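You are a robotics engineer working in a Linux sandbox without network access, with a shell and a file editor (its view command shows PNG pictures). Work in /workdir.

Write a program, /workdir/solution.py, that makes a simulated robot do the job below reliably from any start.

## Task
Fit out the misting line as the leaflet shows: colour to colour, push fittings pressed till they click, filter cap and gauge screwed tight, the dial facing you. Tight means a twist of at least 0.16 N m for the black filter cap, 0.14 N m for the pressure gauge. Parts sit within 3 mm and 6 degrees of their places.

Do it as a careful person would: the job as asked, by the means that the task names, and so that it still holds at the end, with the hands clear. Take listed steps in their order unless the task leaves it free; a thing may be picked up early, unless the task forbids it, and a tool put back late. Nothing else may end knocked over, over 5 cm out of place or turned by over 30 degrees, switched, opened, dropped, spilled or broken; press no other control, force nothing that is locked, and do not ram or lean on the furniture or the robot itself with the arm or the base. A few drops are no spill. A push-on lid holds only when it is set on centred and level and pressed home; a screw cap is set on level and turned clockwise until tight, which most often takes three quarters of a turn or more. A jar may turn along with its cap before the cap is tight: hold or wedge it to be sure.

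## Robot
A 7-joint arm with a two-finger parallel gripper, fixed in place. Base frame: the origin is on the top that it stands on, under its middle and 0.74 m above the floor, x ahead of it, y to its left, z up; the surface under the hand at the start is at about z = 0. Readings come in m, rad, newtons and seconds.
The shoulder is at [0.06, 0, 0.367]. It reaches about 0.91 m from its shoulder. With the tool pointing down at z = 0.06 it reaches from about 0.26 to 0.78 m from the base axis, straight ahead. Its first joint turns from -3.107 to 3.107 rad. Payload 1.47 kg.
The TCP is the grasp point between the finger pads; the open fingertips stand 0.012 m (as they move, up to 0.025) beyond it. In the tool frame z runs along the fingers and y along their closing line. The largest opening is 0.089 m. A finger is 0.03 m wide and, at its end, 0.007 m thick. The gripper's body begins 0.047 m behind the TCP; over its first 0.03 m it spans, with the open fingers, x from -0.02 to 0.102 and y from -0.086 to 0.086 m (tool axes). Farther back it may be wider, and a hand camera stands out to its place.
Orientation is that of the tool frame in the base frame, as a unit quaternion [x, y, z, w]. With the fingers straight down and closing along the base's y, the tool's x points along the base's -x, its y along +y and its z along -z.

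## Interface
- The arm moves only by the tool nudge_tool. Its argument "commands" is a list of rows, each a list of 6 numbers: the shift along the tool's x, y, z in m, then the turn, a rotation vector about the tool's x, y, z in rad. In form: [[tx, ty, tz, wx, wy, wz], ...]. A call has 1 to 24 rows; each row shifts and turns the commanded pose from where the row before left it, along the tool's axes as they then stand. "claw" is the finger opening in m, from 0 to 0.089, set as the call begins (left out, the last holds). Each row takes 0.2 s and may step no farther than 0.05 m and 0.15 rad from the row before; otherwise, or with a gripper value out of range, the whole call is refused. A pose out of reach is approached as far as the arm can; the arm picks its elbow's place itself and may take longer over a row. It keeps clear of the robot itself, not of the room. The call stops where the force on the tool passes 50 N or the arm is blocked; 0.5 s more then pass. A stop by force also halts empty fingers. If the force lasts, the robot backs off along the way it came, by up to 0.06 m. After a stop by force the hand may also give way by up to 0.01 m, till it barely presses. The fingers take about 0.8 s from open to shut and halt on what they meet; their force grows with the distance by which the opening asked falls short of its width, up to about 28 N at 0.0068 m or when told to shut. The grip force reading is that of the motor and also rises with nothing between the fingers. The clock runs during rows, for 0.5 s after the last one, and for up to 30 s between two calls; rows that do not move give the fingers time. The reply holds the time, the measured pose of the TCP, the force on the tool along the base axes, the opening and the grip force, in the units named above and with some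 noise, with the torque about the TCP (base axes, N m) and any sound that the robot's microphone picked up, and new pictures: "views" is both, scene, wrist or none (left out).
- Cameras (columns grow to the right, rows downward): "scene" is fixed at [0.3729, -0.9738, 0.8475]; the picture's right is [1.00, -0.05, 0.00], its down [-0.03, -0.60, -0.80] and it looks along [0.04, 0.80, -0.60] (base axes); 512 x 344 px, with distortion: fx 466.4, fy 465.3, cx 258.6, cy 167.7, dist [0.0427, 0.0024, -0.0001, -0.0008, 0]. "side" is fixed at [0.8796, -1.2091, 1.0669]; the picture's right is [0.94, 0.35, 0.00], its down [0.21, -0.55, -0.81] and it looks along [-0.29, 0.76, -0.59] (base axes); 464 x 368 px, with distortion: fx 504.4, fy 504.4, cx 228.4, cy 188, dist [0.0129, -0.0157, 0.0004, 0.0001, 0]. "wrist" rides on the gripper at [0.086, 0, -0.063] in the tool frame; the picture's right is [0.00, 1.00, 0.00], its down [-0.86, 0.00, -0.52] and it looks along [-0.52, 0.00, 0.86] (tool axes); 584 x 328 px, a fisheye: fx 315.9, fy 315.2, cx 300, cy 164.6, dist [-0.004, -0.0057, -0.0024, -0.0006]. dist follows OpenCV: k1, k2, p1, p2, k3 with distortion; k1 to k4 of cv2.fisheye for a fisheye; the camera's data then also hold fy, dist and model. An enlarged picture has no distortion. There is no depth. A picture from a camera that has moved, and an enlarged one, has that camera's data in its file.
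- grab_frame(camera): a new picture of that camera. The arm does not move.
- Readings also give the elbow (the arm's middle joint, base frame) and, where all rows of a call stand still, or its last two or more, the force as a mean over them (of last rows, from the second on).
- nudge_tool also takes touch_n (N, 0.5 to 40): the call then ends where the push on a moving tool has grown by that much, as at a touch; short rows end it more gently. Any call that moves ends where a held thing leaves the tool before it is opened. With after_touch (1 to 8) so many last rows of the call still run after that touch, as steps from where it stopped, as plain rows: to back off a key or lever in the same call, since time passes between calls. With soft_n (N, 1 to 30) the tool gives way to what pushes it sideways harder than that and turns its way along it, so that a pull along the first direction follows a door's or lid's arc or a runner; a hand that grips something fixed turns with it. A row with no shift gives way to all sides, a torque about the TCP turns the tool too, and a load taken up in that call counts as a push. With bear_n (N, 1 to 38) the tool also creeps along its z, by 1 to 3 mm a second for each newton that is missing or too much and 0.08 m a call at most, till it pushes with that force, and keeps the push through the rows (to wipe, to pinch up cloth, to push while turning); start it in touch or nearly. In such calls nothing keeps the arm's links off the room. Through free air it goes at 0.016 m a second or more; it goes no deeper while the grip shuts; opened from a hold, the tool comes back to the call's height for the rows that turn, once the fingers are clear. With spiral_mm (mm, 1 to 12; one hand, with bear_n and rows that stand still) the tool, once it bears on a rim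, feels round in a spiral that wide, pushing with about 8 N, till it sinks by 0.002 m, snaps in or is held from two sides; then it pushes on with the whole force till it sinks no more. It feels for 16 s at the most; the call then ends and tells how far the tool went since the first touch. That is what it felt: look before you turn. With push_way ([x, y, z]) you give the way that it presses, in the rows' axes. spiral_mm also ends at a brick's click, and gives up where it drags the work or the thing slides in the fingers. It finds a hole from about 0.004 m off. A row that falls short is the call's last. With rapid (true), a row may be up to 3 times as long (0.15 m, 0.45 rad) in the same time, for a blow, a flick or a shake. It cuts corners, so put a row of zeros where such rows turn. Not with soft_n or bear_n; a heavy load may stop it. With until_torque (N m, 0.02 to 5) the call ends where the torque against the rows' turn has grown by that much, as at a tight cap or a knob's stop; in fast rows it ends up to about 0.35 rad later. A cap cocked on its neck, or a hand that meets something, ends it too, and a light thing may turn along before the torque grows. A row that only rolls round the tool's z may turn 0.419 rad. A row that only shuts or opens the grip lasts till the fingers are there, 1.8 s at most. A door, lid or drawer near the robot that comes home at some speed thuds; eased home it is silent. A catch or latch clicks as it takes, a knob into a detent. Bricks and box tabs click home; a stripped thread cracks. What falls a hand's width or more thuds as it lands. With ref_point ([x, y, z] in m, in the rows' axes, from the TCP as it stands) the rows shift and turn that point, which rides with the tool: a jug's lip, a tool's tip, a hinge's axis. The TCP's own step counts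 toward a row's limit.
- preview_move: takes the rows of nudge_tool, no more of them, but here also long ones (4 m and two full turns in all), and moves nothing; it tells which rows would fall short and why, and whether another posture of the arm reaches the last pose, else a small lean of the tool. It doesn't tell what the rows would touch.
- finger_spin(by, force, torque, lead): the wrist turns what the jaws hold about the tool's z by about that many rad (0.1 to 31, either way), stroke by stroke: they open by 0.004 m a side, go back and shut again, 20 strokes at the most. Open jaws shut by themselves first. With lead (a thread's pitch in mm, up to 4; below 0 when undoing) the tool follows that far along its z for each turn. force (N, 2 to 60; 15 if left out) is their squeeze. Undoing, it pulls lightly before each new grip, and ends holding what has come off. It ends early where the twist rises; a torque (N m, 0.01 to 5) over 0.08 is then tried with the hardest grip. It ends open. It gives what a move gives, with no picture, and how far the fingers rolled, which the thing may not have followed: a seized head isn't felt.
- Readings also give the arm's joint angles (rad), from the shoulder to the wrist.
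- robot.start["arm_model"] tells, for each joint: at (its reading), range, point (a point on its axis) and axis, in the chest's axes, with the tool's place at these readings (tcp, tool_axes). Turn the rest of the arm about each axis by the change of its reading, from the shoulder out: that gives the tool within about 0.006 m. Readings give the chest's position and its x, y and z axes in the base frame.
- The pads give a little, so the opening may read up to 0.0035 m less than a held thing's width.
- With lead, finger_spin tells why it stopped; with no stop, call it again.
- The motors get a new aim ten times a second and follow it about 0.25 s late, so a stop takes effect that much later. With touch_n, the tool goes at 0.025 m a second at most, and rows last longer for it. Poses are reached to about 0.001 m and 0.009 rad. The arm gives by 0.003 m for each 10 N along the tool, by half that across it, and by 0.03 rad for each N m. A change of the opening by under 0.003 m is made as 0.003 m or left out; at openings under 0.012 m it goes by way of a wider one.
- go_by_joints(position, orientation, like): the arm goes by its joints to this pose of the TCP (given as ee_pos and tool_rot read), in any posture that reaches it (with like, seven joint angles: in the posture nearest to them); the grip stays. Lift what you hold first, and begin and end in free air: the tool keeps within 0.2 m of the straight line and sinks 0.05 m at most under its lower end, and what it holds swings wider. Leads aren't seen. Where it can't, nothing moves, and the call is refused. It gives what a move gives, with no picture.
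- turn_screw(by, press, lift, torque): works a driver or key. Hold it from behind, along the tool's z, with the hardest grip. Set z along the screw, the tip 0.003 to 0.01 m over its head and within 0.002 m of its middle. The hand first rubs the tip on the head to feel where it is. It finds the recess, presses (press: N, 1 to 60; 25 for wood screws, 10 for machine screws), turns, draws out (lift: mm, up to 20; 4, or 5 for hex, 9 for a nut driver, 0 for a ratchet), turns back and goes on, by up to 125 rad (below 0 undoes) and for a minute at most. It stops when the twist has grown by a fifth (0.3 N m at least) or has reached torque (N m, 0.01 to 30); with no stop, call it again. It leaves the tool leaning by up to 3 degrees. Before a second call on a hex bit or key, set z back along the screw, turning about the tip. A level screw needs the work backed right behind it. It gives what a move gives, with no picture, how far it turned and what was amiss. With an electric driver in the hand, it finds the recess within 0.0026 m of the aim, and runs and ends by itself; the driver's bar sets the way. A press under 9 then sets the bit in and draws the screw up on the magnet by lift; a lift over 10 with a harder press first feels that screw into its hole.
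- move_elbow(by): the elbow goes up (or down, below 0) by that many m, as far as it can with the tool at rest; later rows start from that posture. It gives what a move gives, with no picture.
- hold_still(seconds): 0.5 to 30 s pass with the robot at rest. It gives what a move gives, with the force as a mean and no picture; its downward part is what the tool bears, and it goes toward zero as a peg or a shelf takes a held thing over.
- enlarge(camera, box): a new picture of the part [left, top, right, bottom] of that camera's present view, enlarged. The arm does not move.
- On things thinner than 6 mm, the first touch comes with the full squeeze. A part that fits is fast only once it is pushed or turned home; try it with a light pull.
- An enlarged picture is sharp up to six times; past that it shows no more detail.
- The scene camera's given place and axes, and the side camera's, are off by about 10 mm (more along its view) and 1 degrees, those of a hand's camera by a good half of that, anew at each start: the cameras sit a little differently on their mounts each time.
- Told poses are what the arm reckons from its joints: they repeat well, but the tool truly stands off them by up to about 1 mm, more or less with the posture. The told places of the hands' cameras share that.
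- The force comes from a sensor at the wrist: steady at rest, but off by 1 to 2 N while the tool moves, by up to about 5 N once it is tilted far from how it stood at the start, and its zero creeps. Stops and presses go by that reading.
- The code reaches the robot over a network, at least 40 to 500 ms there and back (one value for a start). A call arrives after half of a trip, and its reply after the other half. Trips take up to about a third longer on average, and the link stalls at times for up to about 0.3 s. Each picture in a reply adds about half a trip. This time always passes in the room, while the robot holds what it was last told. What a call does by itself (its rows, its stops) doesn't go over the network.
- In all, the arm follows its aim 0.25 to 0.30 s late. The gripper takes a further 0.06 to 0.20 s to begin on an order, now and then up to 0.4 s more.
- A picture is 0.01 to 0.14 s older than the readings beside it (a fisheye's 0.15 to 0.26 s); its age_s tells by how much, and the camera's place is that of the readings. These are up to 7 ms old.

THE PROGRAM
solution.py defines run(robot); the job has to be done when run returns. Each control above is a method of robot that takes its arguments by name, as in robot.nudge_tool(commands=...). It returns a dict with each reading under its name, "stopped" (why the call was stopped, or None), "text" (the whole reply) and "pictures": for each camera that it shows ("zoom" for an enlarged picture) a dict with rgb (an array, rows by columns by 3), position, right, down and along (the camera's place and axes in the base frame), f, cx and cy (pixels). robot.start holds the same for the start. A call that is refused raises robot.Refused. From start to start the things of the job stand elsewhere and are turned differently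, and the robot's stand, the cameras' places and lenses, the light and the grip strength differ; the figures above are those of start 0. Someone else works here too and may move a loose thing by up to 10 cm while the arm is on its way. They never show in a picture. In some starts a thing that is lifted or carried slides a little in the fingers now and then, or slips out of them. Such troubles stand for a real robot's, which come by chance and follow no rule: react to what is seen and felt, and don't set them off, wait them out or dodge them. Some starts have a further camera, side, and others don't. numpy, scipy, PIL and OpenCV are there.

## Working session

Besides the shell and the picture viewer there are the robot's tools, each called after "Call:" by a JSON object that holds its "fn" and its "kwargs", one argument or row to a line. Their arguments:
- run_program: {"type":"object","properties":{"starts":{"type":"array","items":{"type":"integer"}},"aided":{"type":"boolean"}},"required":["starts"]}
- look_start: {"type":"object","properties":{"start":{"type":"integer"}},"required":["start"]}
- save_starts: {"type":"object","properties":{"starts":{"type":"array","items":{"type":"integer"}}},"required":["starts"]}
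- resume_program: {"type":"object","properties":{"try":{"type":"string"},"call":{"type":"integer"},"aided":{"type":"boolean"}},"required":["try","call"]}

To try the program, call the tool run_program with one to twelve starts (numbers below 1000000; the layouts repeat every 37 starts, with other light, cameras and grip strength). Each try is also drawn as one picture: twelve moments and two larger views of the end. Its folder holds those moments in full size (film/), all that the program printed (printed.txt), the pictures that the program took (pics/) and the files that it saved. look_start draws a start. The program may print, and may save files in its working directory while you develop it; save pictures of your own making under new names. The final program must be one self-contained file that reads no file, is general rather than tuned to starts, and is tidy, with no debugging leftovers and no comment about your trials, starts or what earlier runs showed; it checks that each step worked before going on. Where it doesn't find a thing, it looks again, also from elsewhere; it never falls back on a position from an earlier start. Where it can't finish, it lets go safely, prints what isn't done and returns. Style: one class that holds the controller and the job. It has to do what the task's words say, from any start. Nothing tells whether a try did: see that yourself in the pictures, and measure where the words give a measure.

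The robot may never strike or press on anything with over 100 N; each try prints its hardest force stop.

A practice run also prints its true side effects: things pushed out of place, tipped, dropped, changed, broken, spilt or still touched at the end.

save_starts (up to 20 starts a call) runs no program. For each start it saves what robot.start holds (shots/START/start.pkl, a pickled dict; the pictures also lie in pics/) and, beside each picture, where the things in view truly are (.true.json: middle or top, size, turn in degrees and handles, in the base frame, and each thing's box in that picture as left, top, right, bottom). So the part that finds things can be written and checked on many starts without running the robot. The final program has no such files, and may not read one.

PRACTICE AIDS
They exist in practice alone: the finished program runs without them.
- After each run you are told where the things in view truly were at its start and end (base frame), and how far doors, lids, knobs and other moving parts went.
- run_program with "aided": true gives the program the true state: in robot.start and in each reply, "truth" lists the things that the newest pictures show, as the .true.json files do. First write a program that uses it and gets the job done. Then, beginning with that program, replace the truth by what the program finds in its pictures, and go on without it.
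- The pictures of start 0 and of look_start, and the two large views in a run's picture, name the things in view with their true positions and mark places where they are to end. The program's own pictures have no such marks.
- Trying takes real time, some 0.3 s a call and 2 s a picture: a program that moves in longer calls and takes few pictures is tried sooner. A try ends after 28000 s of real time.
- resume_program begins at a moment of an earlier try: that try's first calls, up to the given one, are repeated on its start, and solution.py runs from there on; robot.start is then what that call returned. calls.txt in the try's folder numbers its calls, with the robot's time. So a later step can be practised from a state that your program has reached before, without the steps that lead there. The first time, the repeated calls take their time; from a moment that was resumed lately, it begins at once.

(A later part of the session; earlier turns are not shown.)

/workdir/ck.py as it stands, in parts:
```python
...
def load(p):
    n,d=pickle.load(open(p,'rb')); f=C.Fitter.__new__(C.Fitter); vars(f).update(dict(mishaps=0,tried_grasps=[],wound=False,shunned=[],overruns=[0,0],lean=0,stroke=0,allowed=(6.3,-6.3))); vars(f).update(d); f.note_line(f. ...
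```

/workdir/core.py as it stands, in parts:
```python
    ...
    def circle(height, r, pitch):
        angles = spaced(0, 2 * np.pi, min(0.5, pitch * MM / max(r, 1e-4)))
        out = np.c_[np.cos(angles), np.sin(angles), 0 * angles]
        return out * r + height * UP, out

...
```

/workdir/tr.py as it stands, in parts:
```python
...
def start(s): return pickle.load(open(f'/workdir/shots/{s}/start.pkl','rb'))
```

Call:
{"fn": "run_program", "kwargs": {
  "starts": [748,749,751,752,753,754,755,756,757,758,759,760],
  "aided": true
}}

```text
start 748: the program ran to its end; ended at 2054 s after 1393 calls; force stops 0; side effects: none; picture: runs/043_start748/film.png
truly, at the start (base frame, m): filter screen middle [0.363, 0.132, 0.033], turned -165.0 degrees; black filter cap middle [0.334, 0.213, 0.016], turned 57.0 degrees; pressure gauge middle [0.315, 0.019, 0.021], turned 101.0 degrees; red tap knob middle [0.137, 0.299, 0.013], turned -147.0 degrees; white bung middle [0.352, 0.355, 0.013], turned -111.0 degrees; blue riser middle [0.47, 0.129, 0.046], turned -47.0 degrees; yellow riser middle [0.504, 0.093, 0.056], turned -47.0 degrees; green riser middle [0.436, 0.166, 0.066], turned -47.0 degrees; blue check valve middle [0.669, -0.018, 0.013], turned -8.0 degrees; yellow check valve middle [0.575, -0.181, 0.013], turned 25.0 degrees; green check valve middle [0.367, -0.14, 0.013], turned -41.0 degrees; blue mist nozzle middle [0.686, -0.105, 0.009], turned 120.0 degrees; yellow mist nozzle middle [0.426, -0.198, 0.009], turned 164.0 degrees; green mist nozzle middle [0.573, -0.047, 0.009], turned -120.0 degrees; riser holder middle [0.497, 0.1, 0.011], turned -47.0 degrees; misting leaflet middle [0.628, 0.258, 0.133], turned -47.0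 degrees
truly, at the end (base frame, m): filter screen middle [0.26, 0.14, 0.055], turned -150.0 degrees; black filter cap middle [0.26, 0.14, 0.079], turned 72.0 degrees; pressure gauge middle [0.352, 0.048, 0.089], turned -45.0 degrees; red tap knob middle [0.306, 0.094, 0.071], turned -177.0 degrees; white bung middle [0.511, -0.111, 0.067], turned -156.0 degrees; blue riser middle [0.398, 0.002, 0.09], turned -62.0 degrees; yellow riser middle [0.437, -0.037, 0.1], turned -62.0 degrees; green riser middle [0.476, -0.076, 0.11], turned -78.0 degrees; blue check valve middle [0.398, 0.002, 0.135], turned 65.0 degrees; yellow check valve middle [0.437, -0.037, 0.155], turned 43.0 degrees; green check valve middle [0.476, -0.076, 0.175], turned -120.0 degrees; blue mist nozzle middle [0.398, 0.002, 0.16], turned 92.0 degrees; yellow mist nozzle middle [0.437, -0.037, 0.18], turned -135.0 degrees; green mist nozzle middle [0.476, -0.076, 0.2], turned -119.0 degrees; riser holder middle [0.497, 0.1, 0.011], turned -47.0 degrees
gauge: its dial doesn't face the front
The misting line is fitted out.
real 2269 robot 1737 calls 1393

start 749: the program ran to its end; ended at 2125 s after 1480 calls; force stops 1, the hardest at 50 N; side effects: none; picture: runs/043_start749/film.png
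truly, at the start (base frame, m): filter screen middle [0.237, 0.373, 0.033], turned 5.0 degrees; black filter cap middle [0.121, 0.35, 0.016], turned 174.0 degrees; pressure gauge middle [0.287, 0.195, 0.014], turned 14.0 degrees; red tap knob middle [0.229, 0.053, 0.013], turned 110.0 degrees; white bung middle [0.178, 0.301, 0.013], turned 52.0 degrees; blue riser middle [0.361, 0.248, 0.046], turned -41.0 degrees; yellow riser middle [0.399, 0.216, 0.056], turned -41.0 degrees; green riser middle [0.323, 0.281, 0.066], turned -41.0 degrees; blue check valve middle [0.426, -0.154, 0.013], turned 162.0 degrees; yellow check valve middle [0.512, 0.008, 0.013], turned 131.0 degrees; green check valve middle [0.398, 0.081, 0.013], turned -34.0 degrees; blue mist nozzle middle [0.621, -0.03, 0.009], turned -70.0 degrees; yellow mist nozzle middle [0.567, 0.028, 0.009], turned 126.0 degrees; green mist nozzle middle [0.564, 0.177, 0.009], turned -44.0 degrees; riser holder middle [0.391, 0.222, 0.011], turned -41.0 degrees
truly, at the end (base frame, m): filter screen middle [0.189, 0.211, 0.055], turned 24.0 degrees; black filter cap middle [0.19, 0.211, 0.079], turned -171.0 degrees; pressure gauge middle [0.281, 0.119, 0.089], turned -45.0 degrees; red tap knob middle [0.235, 0.165, 0.071], turned 169.0 degrees; white bung middle [0.44, -0.04, 0.068], turned 82.0 degrees; blue riser middle [0.327, 0.073, 0.09], turned -69.0 degrees; yellow riser middle [0.366, 0.034, 0.1], turned -82.0 degrees; green riser middle [0.405, -0.005, 0.11], turned -86.0 degrees; blue check valve middle [0.327, 0.073, 0.135], turned 89.0 degrees; yellow check valve middle [0.366, 0.034, 0.155], turned 45.0 degrees; green check valve middle [0.405, -0.005, 0.175], turned 42.0 degrees; blue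 mist nozzle middle [0.327, 0.073, 0.16], turned 90.0 degrees; yellow mist nozzle middle [0.366, 0.034, 0.18], turned -111.0 degrees; green mist nozzle middle [0.405, -0.005, 0.2], turned -95.0 degrees; riser holder middle [0.391, 0.222, 0.011], turned -41.0 degrees
cap: the hand has no room to turn
gauge: it needs a new grip
gauge: its dial doesn't face the front
knob: no free way for the arm
The misting line is fitted out.
real 2278 robot 1771 calls 1478

start 751: the program ran to its end; ended at 2618 s after 1379 calls; force stops 0; side effects: none; picture: runs/043_start751/film.png
truly, at the start (base frame, m): filter screen middle [0.543, 0.082, 0.033], turned 152.0 degrees; black filter cap middle [0.287, 0.235, 0.016], turned 28.0 degrees; pressure gauge middle [0.551, -0.158, 0.021], turned -112.0 degrees; red tap knob middle [0.259, 0.332, 0.013], turned 3.0 degrees; white bung middle [0.122, 0.246, 0.013], turned -76.0 degrees; blue riser middle [0.419, 0.088, 0.046], turned -56.0 degrees; yellow riser middle [0.447, 0.047, 0.056], turned -56.0 degrees; green riser middle [0.391, 0.13, 0.066], turned -56.0 degrees; blue check valve middle [0.742, -0.238, 0.013], turned -144.0 degrees; yellow check valve middle [0.497, -0.302, 0.013], turned -120.0 degrees; green check valve middle [0.64, -0.113, 0.013], turned 169.0 degrees; blue mist nozzle middle [0.576, -0.024, 0.009], turned -138.0 degrees; yellow mist nozzle middle [0.628, -0.195, 0.009], turned -168.0 degrees; green mist nozzle middle [0.324, -0.133, 0.009], turned 125.0 degrees
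truly, at the end (base frame, m): filter screen middle [0.26, 0.069, 0.055], turned -153.0 degrees; black filter cap middle [0.137, 0.026, 0.016], turned -22.0 degrees; pressure gauge middle [0.551, -0.158, 0.021], turned -112.0 degrees; red tap knob middle [0.259, 0.332, 0.013], turned 3.0 degrees; white bung middle [0.122, 0.246, 0.013], turned -76.0 degrees; blue riser middle [0.419, 0.088, 0.046], turned -56.0 degrees; yellow riser middle [0.447, 0.047, 0.056], turned -56.0 degrees; green riser middle [0.391, 0.13, 0.066], turned -56.0 degrees; blue check valve middle [0.742, -0.238, 0.013], turned -144.0 degrees; yellow check valve middle [0.497, -0.302, 0.013], turned -120.0 degrees; green check valve middle [0.64, -0.113, 0.013], turned 169.0 degrees; blue mist nozzle middle [0.576, -0.024, 0.009], turned -138.0 degrees; yellow mist nozzle middle [0.628, -0.195, 0.009], turned -168.0 degrees; green mist nozzle middle [0.324, -0.133, 0.009], turned 125.0 degrees
cap: it isn't home
cap: it isn't home
cap: it isn't home
cap: it isn't home
cap: it isn't home
cap: it isn't home
cap: it isn't home
cap: it has come off its base
cap: there is no room for the fingers
cap: there is no room for the fingers
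cap: there is no room for the fingers
cap: there is no room for the fingers
Not fitted: cap, gauge, knob, bung, blue riser, yellow riser, green riser, blue valve, yellow valve, green valve, blue nozzle, yellow nozzle, green nozzle
real 2819 robot 2365 calls 1378

start 752: the program ran to its end; ended at 1730 s after 1190 calls; force stops 0; side effects: none; picture: runs/043_start752/film.png
truly, at the start (base frame, m): filter screen middle [0.365, 0.327, 0.033], turned 10.0 degrees; black filter cap middle [0.305, 0.283, 0.016], turned -121.0 degrees; pressure gauge middle [0.334, 0.015, 0.022], turned -141.0 degrees; red tap knob middle [0.16, 0.342, 0.013], turned 43.0 degrees; white bung middle [0.294, -0.046, 0.013], turned 12.0 degrees; blue riser middle [0.417, 0.182, 0.046], turned -46.0 degrees; yellow riser middle [0.452, 0.146, 0.056], turned -46.0 degrees; green riser middle [0.383, 0.218, 0.066], turned -46.0 degrees; blue check valve middle [0.433, 0.05, 0.013], turned 97.0 degrees; yellow check valve middle [0.306, -0.121, 0.013], turned -90.0 degrees; green check valve middle [0.34, -0.082, 0.013], turned 131.0 degrees; blue mist nozzle middle [0.77, -0.009, 0.009], turned -37.0 degrees; yellow mist nozzle middle [0.526, 0.003, 0.009], turned 35.0 degrees; green mist nozzle middle [0.538, -0.142, 0.009], turned 80.0 degrees; misting leaflet middle [0.588, 0.305, 0.133], turned -45.0 degrees; riser holder middle [0.445, 0.153, 0.011], turned -46.0 degrees
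truly, at the end (base frame, m): filter screen middle [0.225, 0.175, 0.055], turned -162.0 degrees; black filter cap middle [0.225, 0.175, 0.079], turned -54.0 degrees; pressure gauge middle [0.317, 0.083, 0.089], turned -45.0 degrees; red tap knob middle [0.271, 0.129, 0.071], turned 44.0 degrees; white bung middle [0.476, -0.076, 0.068], turned 3.0 degrees; blue riser middle [0.363, 0.037, 0.09], turned -77.0 degrees; yellow riser middle [0.402, -0.001, 0.1], turned -62.0 degrees; green riser middle [0.441, -0.04, 0.11], turned -91.0 degrees; blue check valve middle [0.363, 0.037, 0.135], turned 50.0 degrees; yellow check valve middle [0.402, -0.001, 0.155], turned -119.0 degrees; green check valve middle [0.441, -0.04, 0.175], turned -75.0 degrees; blue mist nozzle middle [0.363, 0.037, 0.16], turned 90.0 degrees; yellow mist nozzle middle [0.402, -0.001, 0.18], turned -133.0 degrees; green mist nozzle middle [0.441, -0.04, 0.2], turned -75.0 degrees; riser holder middle [0.445, 0.153, 0.011], turned -46.0 degrees
blue valve: the hand met something
The misting line is fitted out.
real 1959 robot 1413 calls 1190

start 753: the program ran to its end; ended at 2499 s after 1339 calls; force stops 0; side effects: none; picture: runs/043_start753/film.png
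truly, at the start (base frame, m): filter screen middle [0.432, 0.223, 0.033], turned 121.0 degrees; black filter cap middle [0.264, 0.291, 0.016], turned -79.0 degrees; pressure gauge middle [0.356, 0.155, 0.01], turned -87.0 degrees; red tap knob middle [0.228, 0.212, 0.013], turned 77.0 degrees; white bung middle [0.403, 0.079, 0.013], turned 21.0 degrees; blue riser middle [0.49, 0.094, 0.046], turned -45.0 degrees; yellow riser middle [0.525, 0.059, 0.056], turned -45.0 degrees; green riser middle [0.455, 0.129, 0.066], turned -45.0 degrees; blue check valve middle [0.654, -0.177, 0.013], turned 74.0 degrees; yellow check valve middle [0.79, -0.216, 0.013], turned 46.0 degrees; green check valve middle [0.671, -0.266, 0.013], turned 142.0 degrees; blue mist nozzle middle [0.502, -0.016, 0.009], turned 146.0 degrees; yellow mist nozzle middle [0.643, -0.061, 0.009], turned -176.0 degrees; green mist nozzle middle [0.4, -0.129, 0.009], turned -82.0 degrees; misting leaflet middle [0.679, 0.189, 0.133], turned -46.0 degrees; riser holder middle [0.518, 0.066, 0.011], turned -45.0 degrees
truly, at the end (base frame, m): filter screen middle [0.295, 0.104, 0.055], turned 106.0 degrees; black filter cap middle [0.296, 0.105, 0.079], turned -107.0 degrees; pressure gauge middle [0.387, 0.013, 0.089], turned -45.0 degrees; red tap knob middle [0.342, 0.059, 0.071], turned 3.0 degrees; white bung middle [0.547, -0.146, 0.067], turned -11.0 degrees; blue riser middle [0.433, -0.033, 0.09], turned -59.0 degrees; yellow riser middle [0.472, -0.072, 0.1], turned -60.0 degrees; green riser middle [0.511, -0.111, 0.11], turned -73.0 degrees; blue check valve middle [0.433, -0.033, 0.135], turned 45.0 degrees; yellow check valve middle [0.472, -0.072, 0.155], turned -56.0 degrees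; green check valve middle [0.511, -0.111, 0.175], turned -74.0 degrees; blue mist nozzle middle [0.433, -0.033, 0.16], turned -148.0 degrees; yellow mist nozzle middle [0.472, -0.072, 0.18], turned -135.0 degrees; green mist nozzle middle [0.511, -0.111, 0.2], turned -89.0 degrees; riser holder middle [0.518, 0.066, 0.011], turned -45.0 degrees; misting leaflet middle [0.679, 0.189, 0.133], turned -46.0 degrees
cap: it has shifted in the fingers
cap: the hand met something
cap: the hand met something
cap: it has shifted in the fingers
cap: it has shifted in the fingers
cap: it needs a new grip
yellow valve: it is not where it was
The misting line is fitted out.
real 2537 robot 2023 calls 1339

start 754: the program ran to its end; ended at 1719 s after 1151 calls; force stops 1, the hardest at 50 N; side effects: none; picture: runs/043_start754/film.png
truly, at the start (base frame, m): filter screen middle [0.083, 0.306, 0.033], turned 164.0 degrees; black filter cap middle [0.306, 0.319, 0.016], turned -122.0 degrees; pressure gauge middle [0.415, -0.163, 0.01], turned 116.0 degrees; red tap knob middle [0.389, 0.092, 0.013], turned 89.0 degrees; white bung middle [0.32, 0.007, 0.013], turned -135.0 degrees; blue riser middle [0.418, 0.165, 0.046], turned -45.0 degrees; yellow riser middle [0.454, 0.13, 0.056], turned -45.0 degrees; green riser middle [0.383, 0.2, 0.066], turned -45.0 degrees; blue check valve middle [0.475, 0.21, 0.013], turned 16.0 degrees; yellow check valve middle [0.578, -0.319, 0.013], turned -171.0 degrees; green check valve middle [0.72, -0.063, 0.013], turned -49.0 degrees; blue mist nozzle middle [0.608, 0.098, 0.009], turned -19.0 degrees; yellow mist nozzle middle [0.593, 0.044, 0.009], turned 68.0 degrees; green mist nozzle middle [0.61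, -0.075, 0.009], turned -140.0 degrees; misting leaflet middle [0.588, 0.305, 0.133], turned -45.0 degrees; riser holder middle [0.447, 0.137, 0.011], turned -45.0 degrees
truly, at the end (base frame, m): filter screen middle [0.225, 0.176, 0.055], turned 134.0 degrees; black filter cap middle [0.225, 0.175, 0.079], turned -156.0 degrees; pressure gauge middle [0.317, 0.083, 0.089], turned -45.0 degrees; red tap knob middle [0.271, 0.129, 0.071], turned 14.0 degrees; white bung middle [0.476, -0.076, 0.067], turned -135.0 degrees; blue riser middle [0.363, 0.037, 0.09], turned -59.0 degrees; yellow riser middle [0.402, -0.001, 0.1], turned -59.0 degrees; green riser middle [0.441, -0.04, 0.11], turned -89.0 degrees; blue check valve middle [0.363, 0.037, 0.135], turned 44.0 degrees; yellow check valve middle [0.402, -0.001, 0.155], turned 45.0 degrees; green check valve middle [0.441, -0.04, 0.175], turned 1.0 degrees; blue mist nozzle middle [0.363, 0.037, 0.16], turned 91.0 degrees; yellow mist nozzle middle [0.402, -0.001, 0.18], turned -135.0 degrees; green mist nozzle middle [0.441, -0.04, 0.2], turned -89.0 degrees; riser holder middle [0.447, 0.137, 0.011], turned -45.0 degrees
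The misting line is fitted out.
real 1889 robot 1410 calls 1151

start 755: the program ran to its end; ended at 1721 s after 1167 calls; force stops 0; side effects: none; picture: runs/043_start755/film.png
truly, at the start (base frame, m): filter screen middle [0.351, -0.183, 0.033], turned 29.0 degrees; black filter cap middle [0.174, -0.145, 0.016], turned 154.0 degrees; pressure gauge middle [0.202, -0.457, 0.01], turned -104.0 degrees; red tap knob middle [0.377, 0.005, 0.013], turned -127.0 degrees; white bung middle [0.205, -0.021, 0.013], turned -167.0 degrees; blue riser middle [0.421, -0.125, 0.046], turned -87.0 degrees; yellow riser middle [0.424, -0.175, 0.056], turned -87.0 degrees; green riser middle [0.418, -0.075, 0.066], turned -87.0 degrees; blue check valve middle [0.425, -0.441, 0.013], turned -30.0 degrees; yellow check valve middle [0.102, -0.187, 0.013], turned 65.0 degrees; green check valve middle [0.386, -0.315, 0.013], turned 116.0 degrees; blue mist nozzle middle [0.304, -0.486, 0.009], turned -97.0 degrees; yellow mist nozzle middle [0.37, -0.423, 0.009], turned 68.0 degrees; green mist nozzle middle [0.068, -0.254, 0.009], turned 57.0 degrees; riser holder middle [0.423, -0.165, 0.011], turned -87.0 degrees; misting leaflet middle [0.6, -0.077, 0.133], turned -96.0 degrees
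truly, at the end (base frame, m): filter screen middle [0.283, 0.015, 0.055], turned 59.0 degrees; black filter cap middle [0.283, 0.015, 0.079], turned 139.0 degrees; pressure gauge middle [0.283, -0.115, 0.089], turned -90.0 degrees; red tap knob middle [0.283, -0.05, 0.071], turned -112.0 degrees; white bung middle [0.283, -0.34, 0.067], turned -107.0 degrees; blue riser middle [0.283, -0.18, 0.09], turned -115.0 degrees; yellow riser middle [0.283, -0.235, 0.1], turned -116.0 degrees; green riser middle [0.283, -0.29, 0.11], turned -131.0 degrees; blue check valve middle [0.283, -0.18, 0.135], turned 15.0 degrees; yellow check valve middle [0.283, -0.235, 0.155], turned 0.0 degrees; green check valve middle [0.283, -0.29, 0.175], turned -3.0 degrees; blue mist nozzle middle [0.283, -0.18, 0.16], turned 45.0 degrees; yellow mist nozzle middle [0.283, -0.235, 0.18], turned -165.0 degrees; green mist nozzle middle [0.283, -0.29, 0.2], turned -180.0 degrees; riser holder middle [0.423, -0.164, 0.011], turned -87.0 degrees
The misting line is fitted out.
real 1887 robot 1435 calls 1167

start 756: the program ran to its end; ended at 2525 s after 1412 calls; force stops 1, the hardest at 50 N; side effects: none; picture: runs/043_start756/film.png
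truly, at the start (base frame, m): filter screen middle [0.487, 0.423, 0.033], turned 74.0 degrees; black filter cap middle [0.427, 0.258, 0.016], turned -143.0 degrees; pressure gauge middle [0.236, 0.054, 0.01], turned -54.0 degrees; red tap knob middle [0.311, 0.733, 0.013], turned 180.0 degrees; white bung middle [0.398, 0.672, 0.013], turned 34.0 degrees; blue riser middle [0.405, 0.471, 0.046], turned -82.0 degrees; yellow riser middle [0.412, 0.421, 0.056], turned -82.0 degrees; green riser middle [0.398, 0.52, 0.066], turned -82.0 degrees; blue check valve middle [0.507, 0.008, 0.013], turned 102.0 degrees; yellow check valve middle [0.433, 0.086, 0.013], turned 138.0 degrees; green check valve middle [0.202, 0.4, 0.013], turned -14.0 degrees; blue mist nozzle middle [0.354, 0.109, 0.009], turned -149.0 degrees; yellow mist nozzle middle [0.204, 0.311, 0.009], turned -120.0 degrees; green mist nozzle middle [0.368, 0.172, 0.009], turned 70.0 degrees
truly, at the end (base frame, m): filter screen middle [0.283, 0.564, 0.055], turned 104.0 degrees; black filter cap middle [0.283, 0.565, 0.079], turned -113.0 degrees; pressure gauge middle [0.283, 0.435, 0.089], turned -91.0 degrees; red tap knob middle [0.283, 0.5, 0.071], turned -71.0 degrees; white bung middle [0.283, 0.21, 0.068], turned -86.0 degrees; blue riser middle [0.283, 0.37, 0.09], turned -81.0 degrees; yellow riser middle [0.283, 0.315, 0.1], turned -82.0 degrees; green riser middle [0.283, 0.26, 0.11], turned -94.0 degrees; blue check valve middle [0.283, 0.37, 0.135], turned 44.0 degrees; yellow check valve middle [0.283, 0.315, 0.155], turned 74.0 degrees; green check valve middle [0.283, 0.26, 0.175], turned -15.0 degrees; blue mist nozzle middle [0.283, 0.37, 0.16], turned 180.0 degrees; yellow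 mist nozzle middle [0.283, 0.315, 0.18], turned -137.0 degrees; green mist nozzle middle [0.283, 0.26, 0.2], turned -45.0 degrees; riser holder middle [0.41, 0.431, 0.011], turned -82.0 degrees
knob: a pose is out of reach
knob: a pose is out of reach
knob: it doesn't go in
knob: it has shifted in the fingers
knob: it needs a new grip
yellow nozzle: the grip has failed
The misting line is fitted out.
real 2438 robot 1997 calls 1412

start 757: the program ran to its end; ended at 289 s after 144 calls; force stops 0; side effects: none; picture: runs/043_start757/film.png
truly, at the start (base frame, m): filter screen middle [0.427, 0.04, 0.033], turned 65.0 degrees; black filter cap middle [0.206, -0.052, 0.016], turned -92.0 degrees; pressure gauge middle [0.319, 0.254, 0.01], turned -161.0 degrees; red tap knob middle [0.226, 0.326, 0.013], turned -76.0 degrees; white bung middle [0.175, 0.049, 0.013], turned -150.0 degrees; blue riser middle [0.303, 0.186, 0.046], turned -42.0 degrees; yellow riser middle [0.34, 0.152, 0.056], turned -42.0 degrees; green riser middle [0.266, 0.22, 0.066], turned -42.0 degrees; blue check valve middle [0.501, -0.17, 0.013], turned 152.0 degrees; yellow check valve middle [0.628, -0.159, 0.013], turned 88.0 degrees; green check valve middle [0.492, 0.028, 0.013], turned 53.0 degrees; blue mist nozzle middle [0.362, 0.238, 0.009], turned 94.0 degrees; yellow mist nozzle middle [0.571, 0.054, 0.009], turned -23.0 degrees; green mist nozzle middle [0.414, -0.242, 0.009], turned -88.0 degrees; misting leaflet middle [0.563, 0.259, 0.133], turned -45.0 degrees; riser holder middle [0.333, 0.159, 0.011], turned -42.0 degrees
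truly, at the end (base frame, m): filter screen middle [0.19, 0.14, 0.055], turned -26.0 degrees; black filter cap middle [0.137, -0.073, 0.016], turned -95.0 degrees; pressure gauge middle [0.319, 0.254, 0.01], turned -161.0 degrees; red tap knob middle [0.226, 0.326, 0.013], turned -76.0 degrees; white bung middle [0.175, 0.049, 0.013], turned -150.0 degrees; blue riser middle [0.303, 0.186, 0.046], turned -42.0 degrees; yellow riser middle [0.34, 0.152, 0.056], turned -42.0 degrees; green riser middle [0.266, 0.22, 0.066], turned -42.0 degrees; blue check valve middle [0.501, -0.17, 0.013], turned 152.0 degrees; yellow check valve middle [0.628, -0.159, 0.013], turned 88.0 degrees; green check valve middle [0.492, 0.028, 0.013], turned 53.0 degrees; blue mist nozzle middle [0.362, 0.238, 0.009], turned 94.0 degrees; yellow mist nozzle middle [0.571, 0.054, 0.009], turned -23.0 degrees; green mist nozzle middle [0.414, -0.242, 0.009], turned -88.0 degrees; riser holder middle [0.333, 0.159, 0.011], turned -42.0 degrees
cap: it is not where it was
cap: there is no room for the fingers
cap: there is no room for the fingers
cap: there is no room for the fingers
cap: there is no room for the fingers
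cap: there is no room for the fingers
cap: there is no room for the fingers
cap: there is no room for the fingers
cap: there is no room for the fingers
cap: there is no room for the fingers
cap: there is no room for the fingers
cap: there is no room for the fingers
Not fitted: cap, gauge, knob, bung, blue riser, yellow riser, green riser, blue valve, yellow valve, green valve, blue nozzle, yellow nozzle, green nozzle
real 912 robot 186 calls 144

start 758: the program ran to its end; ended at 1975 s after 1402 calls; force stops 1, the hardest at 50 N; side effects: none; picture: runs/043_start758/film.png
truly, at the start (base frame, m): filter screen middle [0.295, 0.077, 0.033], turned 90.0 degrees; black filter cap middle [0.399, -0.178, 0.016], turned -73.0 degrees; pressure gauge middle [0.477, -0.282, 0.01], turned -2.0 degrees; red tap knob middle [0.502, 0.005, 0.013], turned 155.0 degrees; white bung middle [0.419, 0.006, 0.013], turned -68.0 degrees; blue riser middle [0.431, -0.329, 0.046], turned -70.0 degrees; yellow riser middle [0.448, -0.376, 0.056], turned -70.0 degrees; green riser middle [0.413, -0.283, 0.066], turned -69.0 degrees; blue check valve middle [0.449, -0.538, 0.013], turned -150.0 degrees; yellow check valve middle [0.369, -0.563, 0.013], turned -133.0 degrees; green check valve middle [0.1, -0.433, 0.013], turned 121.0 degrees; blue mist nozzle middle [0.35, -0.255, 0.009], turned -90.0 degrees; yellow mist nozzle middle [0.343, -0.386, 0.009], turned 24.0 degrees; green mist nozzle middle [0.438, -0.66, 0.009], turned 37.0 degrees; misting leaflet middle [0.632, -0.3, 0.133], turned -90.0 degrees; riser holder middle [0.445, -0.367, 0.011], turned -70.0 degrees
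truly, at the end (base frame, m): filter screen middle [0.282, -0.135, 0.055], turned 45.0 degrees; black filter cap middle [0.283, -0.135, 0.079], turned -74.0 degrees; pressure gauge middle [0.283, -0.265, 0.089], turned -90.0 degrees; red tap knob middle [0.283, -0.2, 0.071], turned 154.0 degrees; white bung middle [0.283, -0.49, 0.067], turned -128.0 degrees; blue riser middle [0.283, -0.33, 0.09], turned -83.0 degrees; yellow riser middle [0.283, -0.385, 0.1], turned -85.0 degrees; green riser middle [0.283, -0.44, 0.11], turned -84.0 degrees; blue check valve middle [0.283, -0.33, 0.135], turned 0.0 degrees; yellow check valve middle [0.283, -0.385, 0.155], turned -1.0 degrees; green check valve middle [0.283, -0.44, 0.175], turned -150.0 degrees; blue mist nozzle middle [0.283, -0.33, 0.16], turned 167.0 degrees; yellow mist nozzle middle [0.283, -0.385, 0.18], turned -27.0 degrees; green mist nozzle middle [0.283, -0.44, 0.2], turned -177.0 degrees; riser holder middle [0.443, -0.367, 0.011], turned -69.0 degrees
yellow nozzle: there is no room for the fingers
yellow nozzle: it had to be slid out into the open
gauge: the hand met something
gauge: the hand met something
gauge: the hand met something
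gauge: the hand met something
gauge: the hand met something
The misting line is fitted out.
real 2219 robot 1625 calls 1402

start 759: the program ran to its end; ended at 2689 s after 1884 calls; force stops 1, the hardest at 50 N; side effects: none; picture: runs/043_start759/film.png
truly, at the start (base frame, m): filter screen middle [0.336, 0.247, 0.033], turned 53.0 degrees; black filter cap middle [0.248, 0.148, 0.016], turned -142.0 degrees; pressure gauge middle [0.508, -0.127, 0.022], turned -141.0 degrees; red tap knob middle [0.256, 0.321, 0.013], turned 65.0 degrees; white bung middle [0.264, -0.057, 0.013], turned -118.0 degrees; blue riser middle [0.448, 0.095, 0.046], turned -39.0 degrees; yellow riser middle [0.486, 0.063, 0.056], turned -39.0 degrees; green riser middle [0.409, 0.127, 0.066], turned -39.0 degrees; blue check valve middle [0.379, -0.142, 0.013], turned 92.0 degrees; yellow check valve middle [0.608, -0.158, 0.013], turned -9.0 degrees; green check valve middle [0.686, -0.113, 0.013], turned 162.0 degrees; blue mist nozzle middle [0.434, -0.227, 0.009], turned 178.0 degrees; yellow mist nozzle middle [0.664, -0.301, 0.009], turned 134.0 degrees; green mist nozzle middle [0.551, -0.06, 0.009], turned 67.0 degrees; misting leaflet middle [0.659, 0.164, 0.133], turned -45.0 degrees; riser holder middle [0.479, 0.07, 0.011], turned -39.0 degrees
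truly, at the end (base frame, m): filter screen middle [0.295, 0.034, 0.055], turned 23.0 degrees; black filter cap middle [0.296, 0.034, 0.079], turned 159.0 degrees; pressure gauge middle [0.387, -0.058, 0.089], turned -48.0 degrees; red tap knob middle [0.342, -0.012, 0.071], turned 49.0 degrees; white bung middle [0.547, -0.217, 0.067], turned -111.0 degrees; blue riser middle [0.433, -0.104, 0.09], turned -69.0 degrees; yellow riser middle [0.472, -0.143, 0.1], turned -69.0 degrees; green riser middle [0.511, -0.182, 0.11], turned -85.0 degrees; blue check valve middle [0.433, -0.104, 0.135], turned 104.0 degrees; yellow check valve middle [0.472, -0.143, 0.155], turned -134.0 degrees; green check valve middle [0.511, -0.182, 0.175], turned 44.0 degrees; blue mist nozzle middle [0.433, -0.104, 0.16], turned 90.0 degrees; yellow mist nozzle middle [0.472, -0.143, 0.18], turned -135.0 degrees; green mist nozzle middle [0.511, -0.182, 0.2], turned -105.0 degrees; riser holder middle [0.478, 0.07, 0.011], turned -39.0 degrees
bung: it can't be made out from here and needs a look from elsewhere
The misting line is fitted out.
real 2765 robot 2080 calls 1883

start 760: the program ran to its end; ended at 1789 s after 1178 calls; force stops 0; side effects: none; picture: runs/043_start760/film.png
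truly, at the start (base frame, m): filter screen middle [0.145, -0.261, 0.033], turned 50.0 degrees; black filter cap middle [0.411, 0.091, 0.016], turned -167.0 degrees; pressure gauge middle [0.341, -0.233, 0.014], turned -148.0 degrees; red tap knob middle [0.366, 0.199, 0.013], turned -113.0 degrees; white bung middle [0.383, -0.05, 0.013], turned -14.0 degrees; blue riser middle [0.452, -0.198, 0.046], turned -86.0 degrees; yellow riser middle [0.456, -0.248, 0.056], turned -86.0 degrees; green riser middle [0.449, -0.148, 0.066], turned -86.0 degrees; blue check valve middle [0.29, -0.648, 0.013], turned 28.0 degrees; yellow check valve middle [0.093, -0.417, 0.013], turned -93.0 degrees; green check valve middle [0.377, -0.59, 0.013], turned 34.0 degrees; blue mist nozzle middle [0.06, -0.317, 0.009], turned -125.0 degrees; yellow mist nozzle middle [0.441, -0.44, 0.009], turned -42.0 degrees; green mist nozzle middle [0.11, -0.494, 0.009], turned 16.0 degrees
truly, at the end (base frame, m): filter screen middle [0.283, -0.035, 0.055], turned 110.0 degrees; black filter cap middle [0.283, -0.035, 0.079], turned -107.0 degrees; pressure gauge middle [0.283, -0.165, 0.089], turned -90.0 degrees; red tap knob middle [0.283, -0.1, 0.071], turned -129.0 degrees; white bung middle [0.283, -0.39, 0.068], turned -59.0 degrees; blue riser middle [0.283, -0.23, 0.09], turned -100.0 degrees; yellow riser middle [0.283, -0.285, 0.1], turned -101.0 degrees; green riser middle [0.283, -0.34, 0.11], turned -130.0 degrees; blue check valve middle [0.283, -0.23, 0.135], turned 30.0 degrees; yellow check valve middle [0.283, -0.285, 0.155], turned 1.0 degrees; green check valve middle [0.283, -0.34, 0.175], turned -60.0 degrees; blue mist nozzle middle [0.283, -0.23, 0.16], turned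 179.0 degrees; yellow mist nozzle middle [0.283, -0.285, 0.18], turned -180.0 degrees; green mist nozzle middle [0.283, -0.34, 0.2], turned -150.0 degrees; riser holder middle [0.455, -0.238, 0.011], turned -86.0 degrees
The misting line is fitted out.
real 1830 robot 1461 calls 1176
```

```bash
cd /workdir && cat lv.py | head -30; ls runs/043_start757 | tail -12; ls runs/043_start757/pics | tail -5;  ls runs/043_start757/film; ls runs/043_start751/*cap*.jpg | head -30 | xargs -n1 basename | tr '\n' ' '
```

```text
"""compact log viewer: lv.py run start from_regex [n] [k-th hit] [after_regex] ; env T=1 keeps torques"""
import sys,re,os
L=open('/workdir/runs/%s_start%s/log.txt'%(sys.argv[1].zfill(3),sys.argv[2])).read().split('\n')
j=[i for i,l in enumerate(L) if re.search(sys.argv[6],l)][0] if len(sys.argv)>6 else 0
hits=[i for i,l in enumerate(L) if i>=j and re.search(sys.argv[3],l)]
n=int(sys.argv[4]) if len(sys.argv)>4 else 40; k=int(sys.argv[5]) if len(sys.argv)>5 else 0
i=hits[k]; rng=L[i:i+4*n] if n>0 else L[max(0,i+4*n):i+1]
out=[]
for l in rng:
    if re.match(r'(> (route|travel|scan|inspect)|<)',l) or 'grab_frame' in l or 'enlarge' in l: continue
    l=re.sub(r"'push_way': \[.*?\], ","",l); l=re.sub(r"stopped in row (\d+): (.{0,34}).*?(\{|$)",lambda m:"STOP "+('' if 'changed by' in m[2] else m[2])+m[3],l)
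    if not os.environ.get('T'): l=re.sub(r"(F \[.*?\]) \[.*?\]",r"\1",l)
    l=re.sub(r"'sum': \[(.*?)\]",lambda m:'['+','.join('%g'%round(float(x),1 if k<3 else 0) for k,x in enumerate(m[1].split(','))).replace('-0,','0,')+']',l)
    l=re.sub(r"op 0\.0(\d\d)(\d?)",r"op\1.\2",l); l=re.sub(r"(\d\.\d\d)\d+",r"\1",l)
    l=re.sub(r" t\d+ nudge"," n",l); l=re.sub(r" t\d+ go_by.*?\}"," J",l); l=l.replace("'","").replace(", ",",").replace("  "," ").replace("0,0,0,0,0,0","still").replace(",0,0,0]","]").replace(",0,0,-0]","]").replace('touch_n: ','t')
    out.append(l.strip()[:170])
print('\n'.join(out[:n] if n>0 else out[n:]))
fit_0098_076_bowl.jpg
fit_0100_077_screen.jpg
fit_0102_078_screen.jpg
fit_0140_079_cap.jpg
fit_0141_080_cap.jpg
fit_0141_081_gauge.jpg
fit_0142_082_cap.jpg
fit_0142_083_cap.jpg
log.txt
pics
printed.txt
solution.py
168_zoom.png
169_zoom.json
169_zoom.png
170_zoom.json
170_zoom.png
00_0s.png
01_18s.png
02_30s.png
03_48s.png
04_65s.png
05_84s.png
06_104s.png
07_128s.png
08_172s.png
09_206s.png
10_229s.png
11_289s.png
fit_0049_050_cap.jpg fit_0062_060_cap.jpg fit_0152_079_cap.jpg fit_0159_080_cap.jpg fit_0174_083_cap.jpg fit_0176_084_cap.jpg fit_1366_085_cap.jpg fit_1376_087_cap.jpg 
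```

View /workdir/runs/043_start757/film.png

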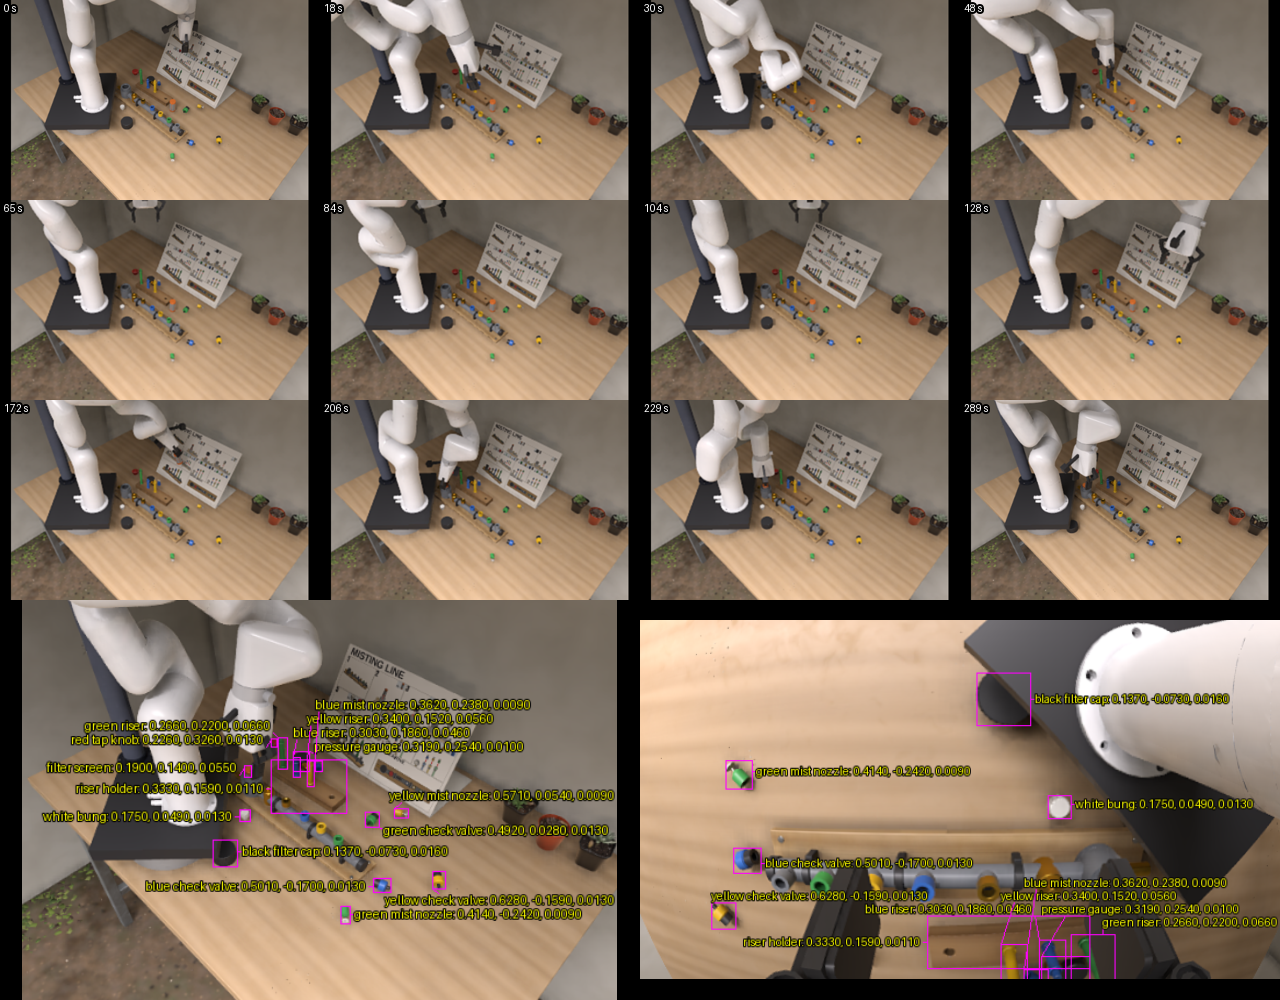

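```bash
cd /workdir && python3 - <<'P'
import cv2,numpy as np,json,glob,pickle
import core as C
out=[]
for s in (17,11,28,0):
    d=pickle.load(open('shots/%d/start.pkl'%s,'rb')); p=d['pictures']['scene']
    R=np.array([p['right'],p['down'],p['along']]); t=np.array(p['position'])
    def pr(P):
        q=(np.array(P,float)/1000-t)@R.T
        return cv2.projectPoints(q.reshape(-1,1,3),np.zeros(3),np.zeros(3),np.array([[p['f'],0,p['cx']],[0,p.get('fy',p['f']),p['cy']],[0,0,1]]),np.array(p.get('dist',[0]*5),float))[0][:,0]
    c=pr([[10,0,60]])[0].astype(int); x0,y0=max(c[0]-100,0),max(c[1]-60,0)
    im=cv2.resize(p['rgb'][y0:y0+130,x0:x0+200,::-1],None,fx=3,fy=3,interpolation=cv2.INTER_CUBIC); im=(255*(im/255.)**.7).astype('uint8')
    for z in (0,50,80,100):
        for q in pr([[142,-125,z],[-125,-125,z]]): cv2.circle(im,tuple(((q-[x0,y0]+.5)*3).astype(int)),2,(0,0,255),-1)
    o=np.zeros((390,600,3),'uint8'); o[:im.shape[0],:im.shape[1]]=im; out.append(o)
cv2.imwrite('v/plate.png',np.vstack([np.hstack(out[:2]),np.hstack(out[2:])]))
P
```

```text
(no output)
```

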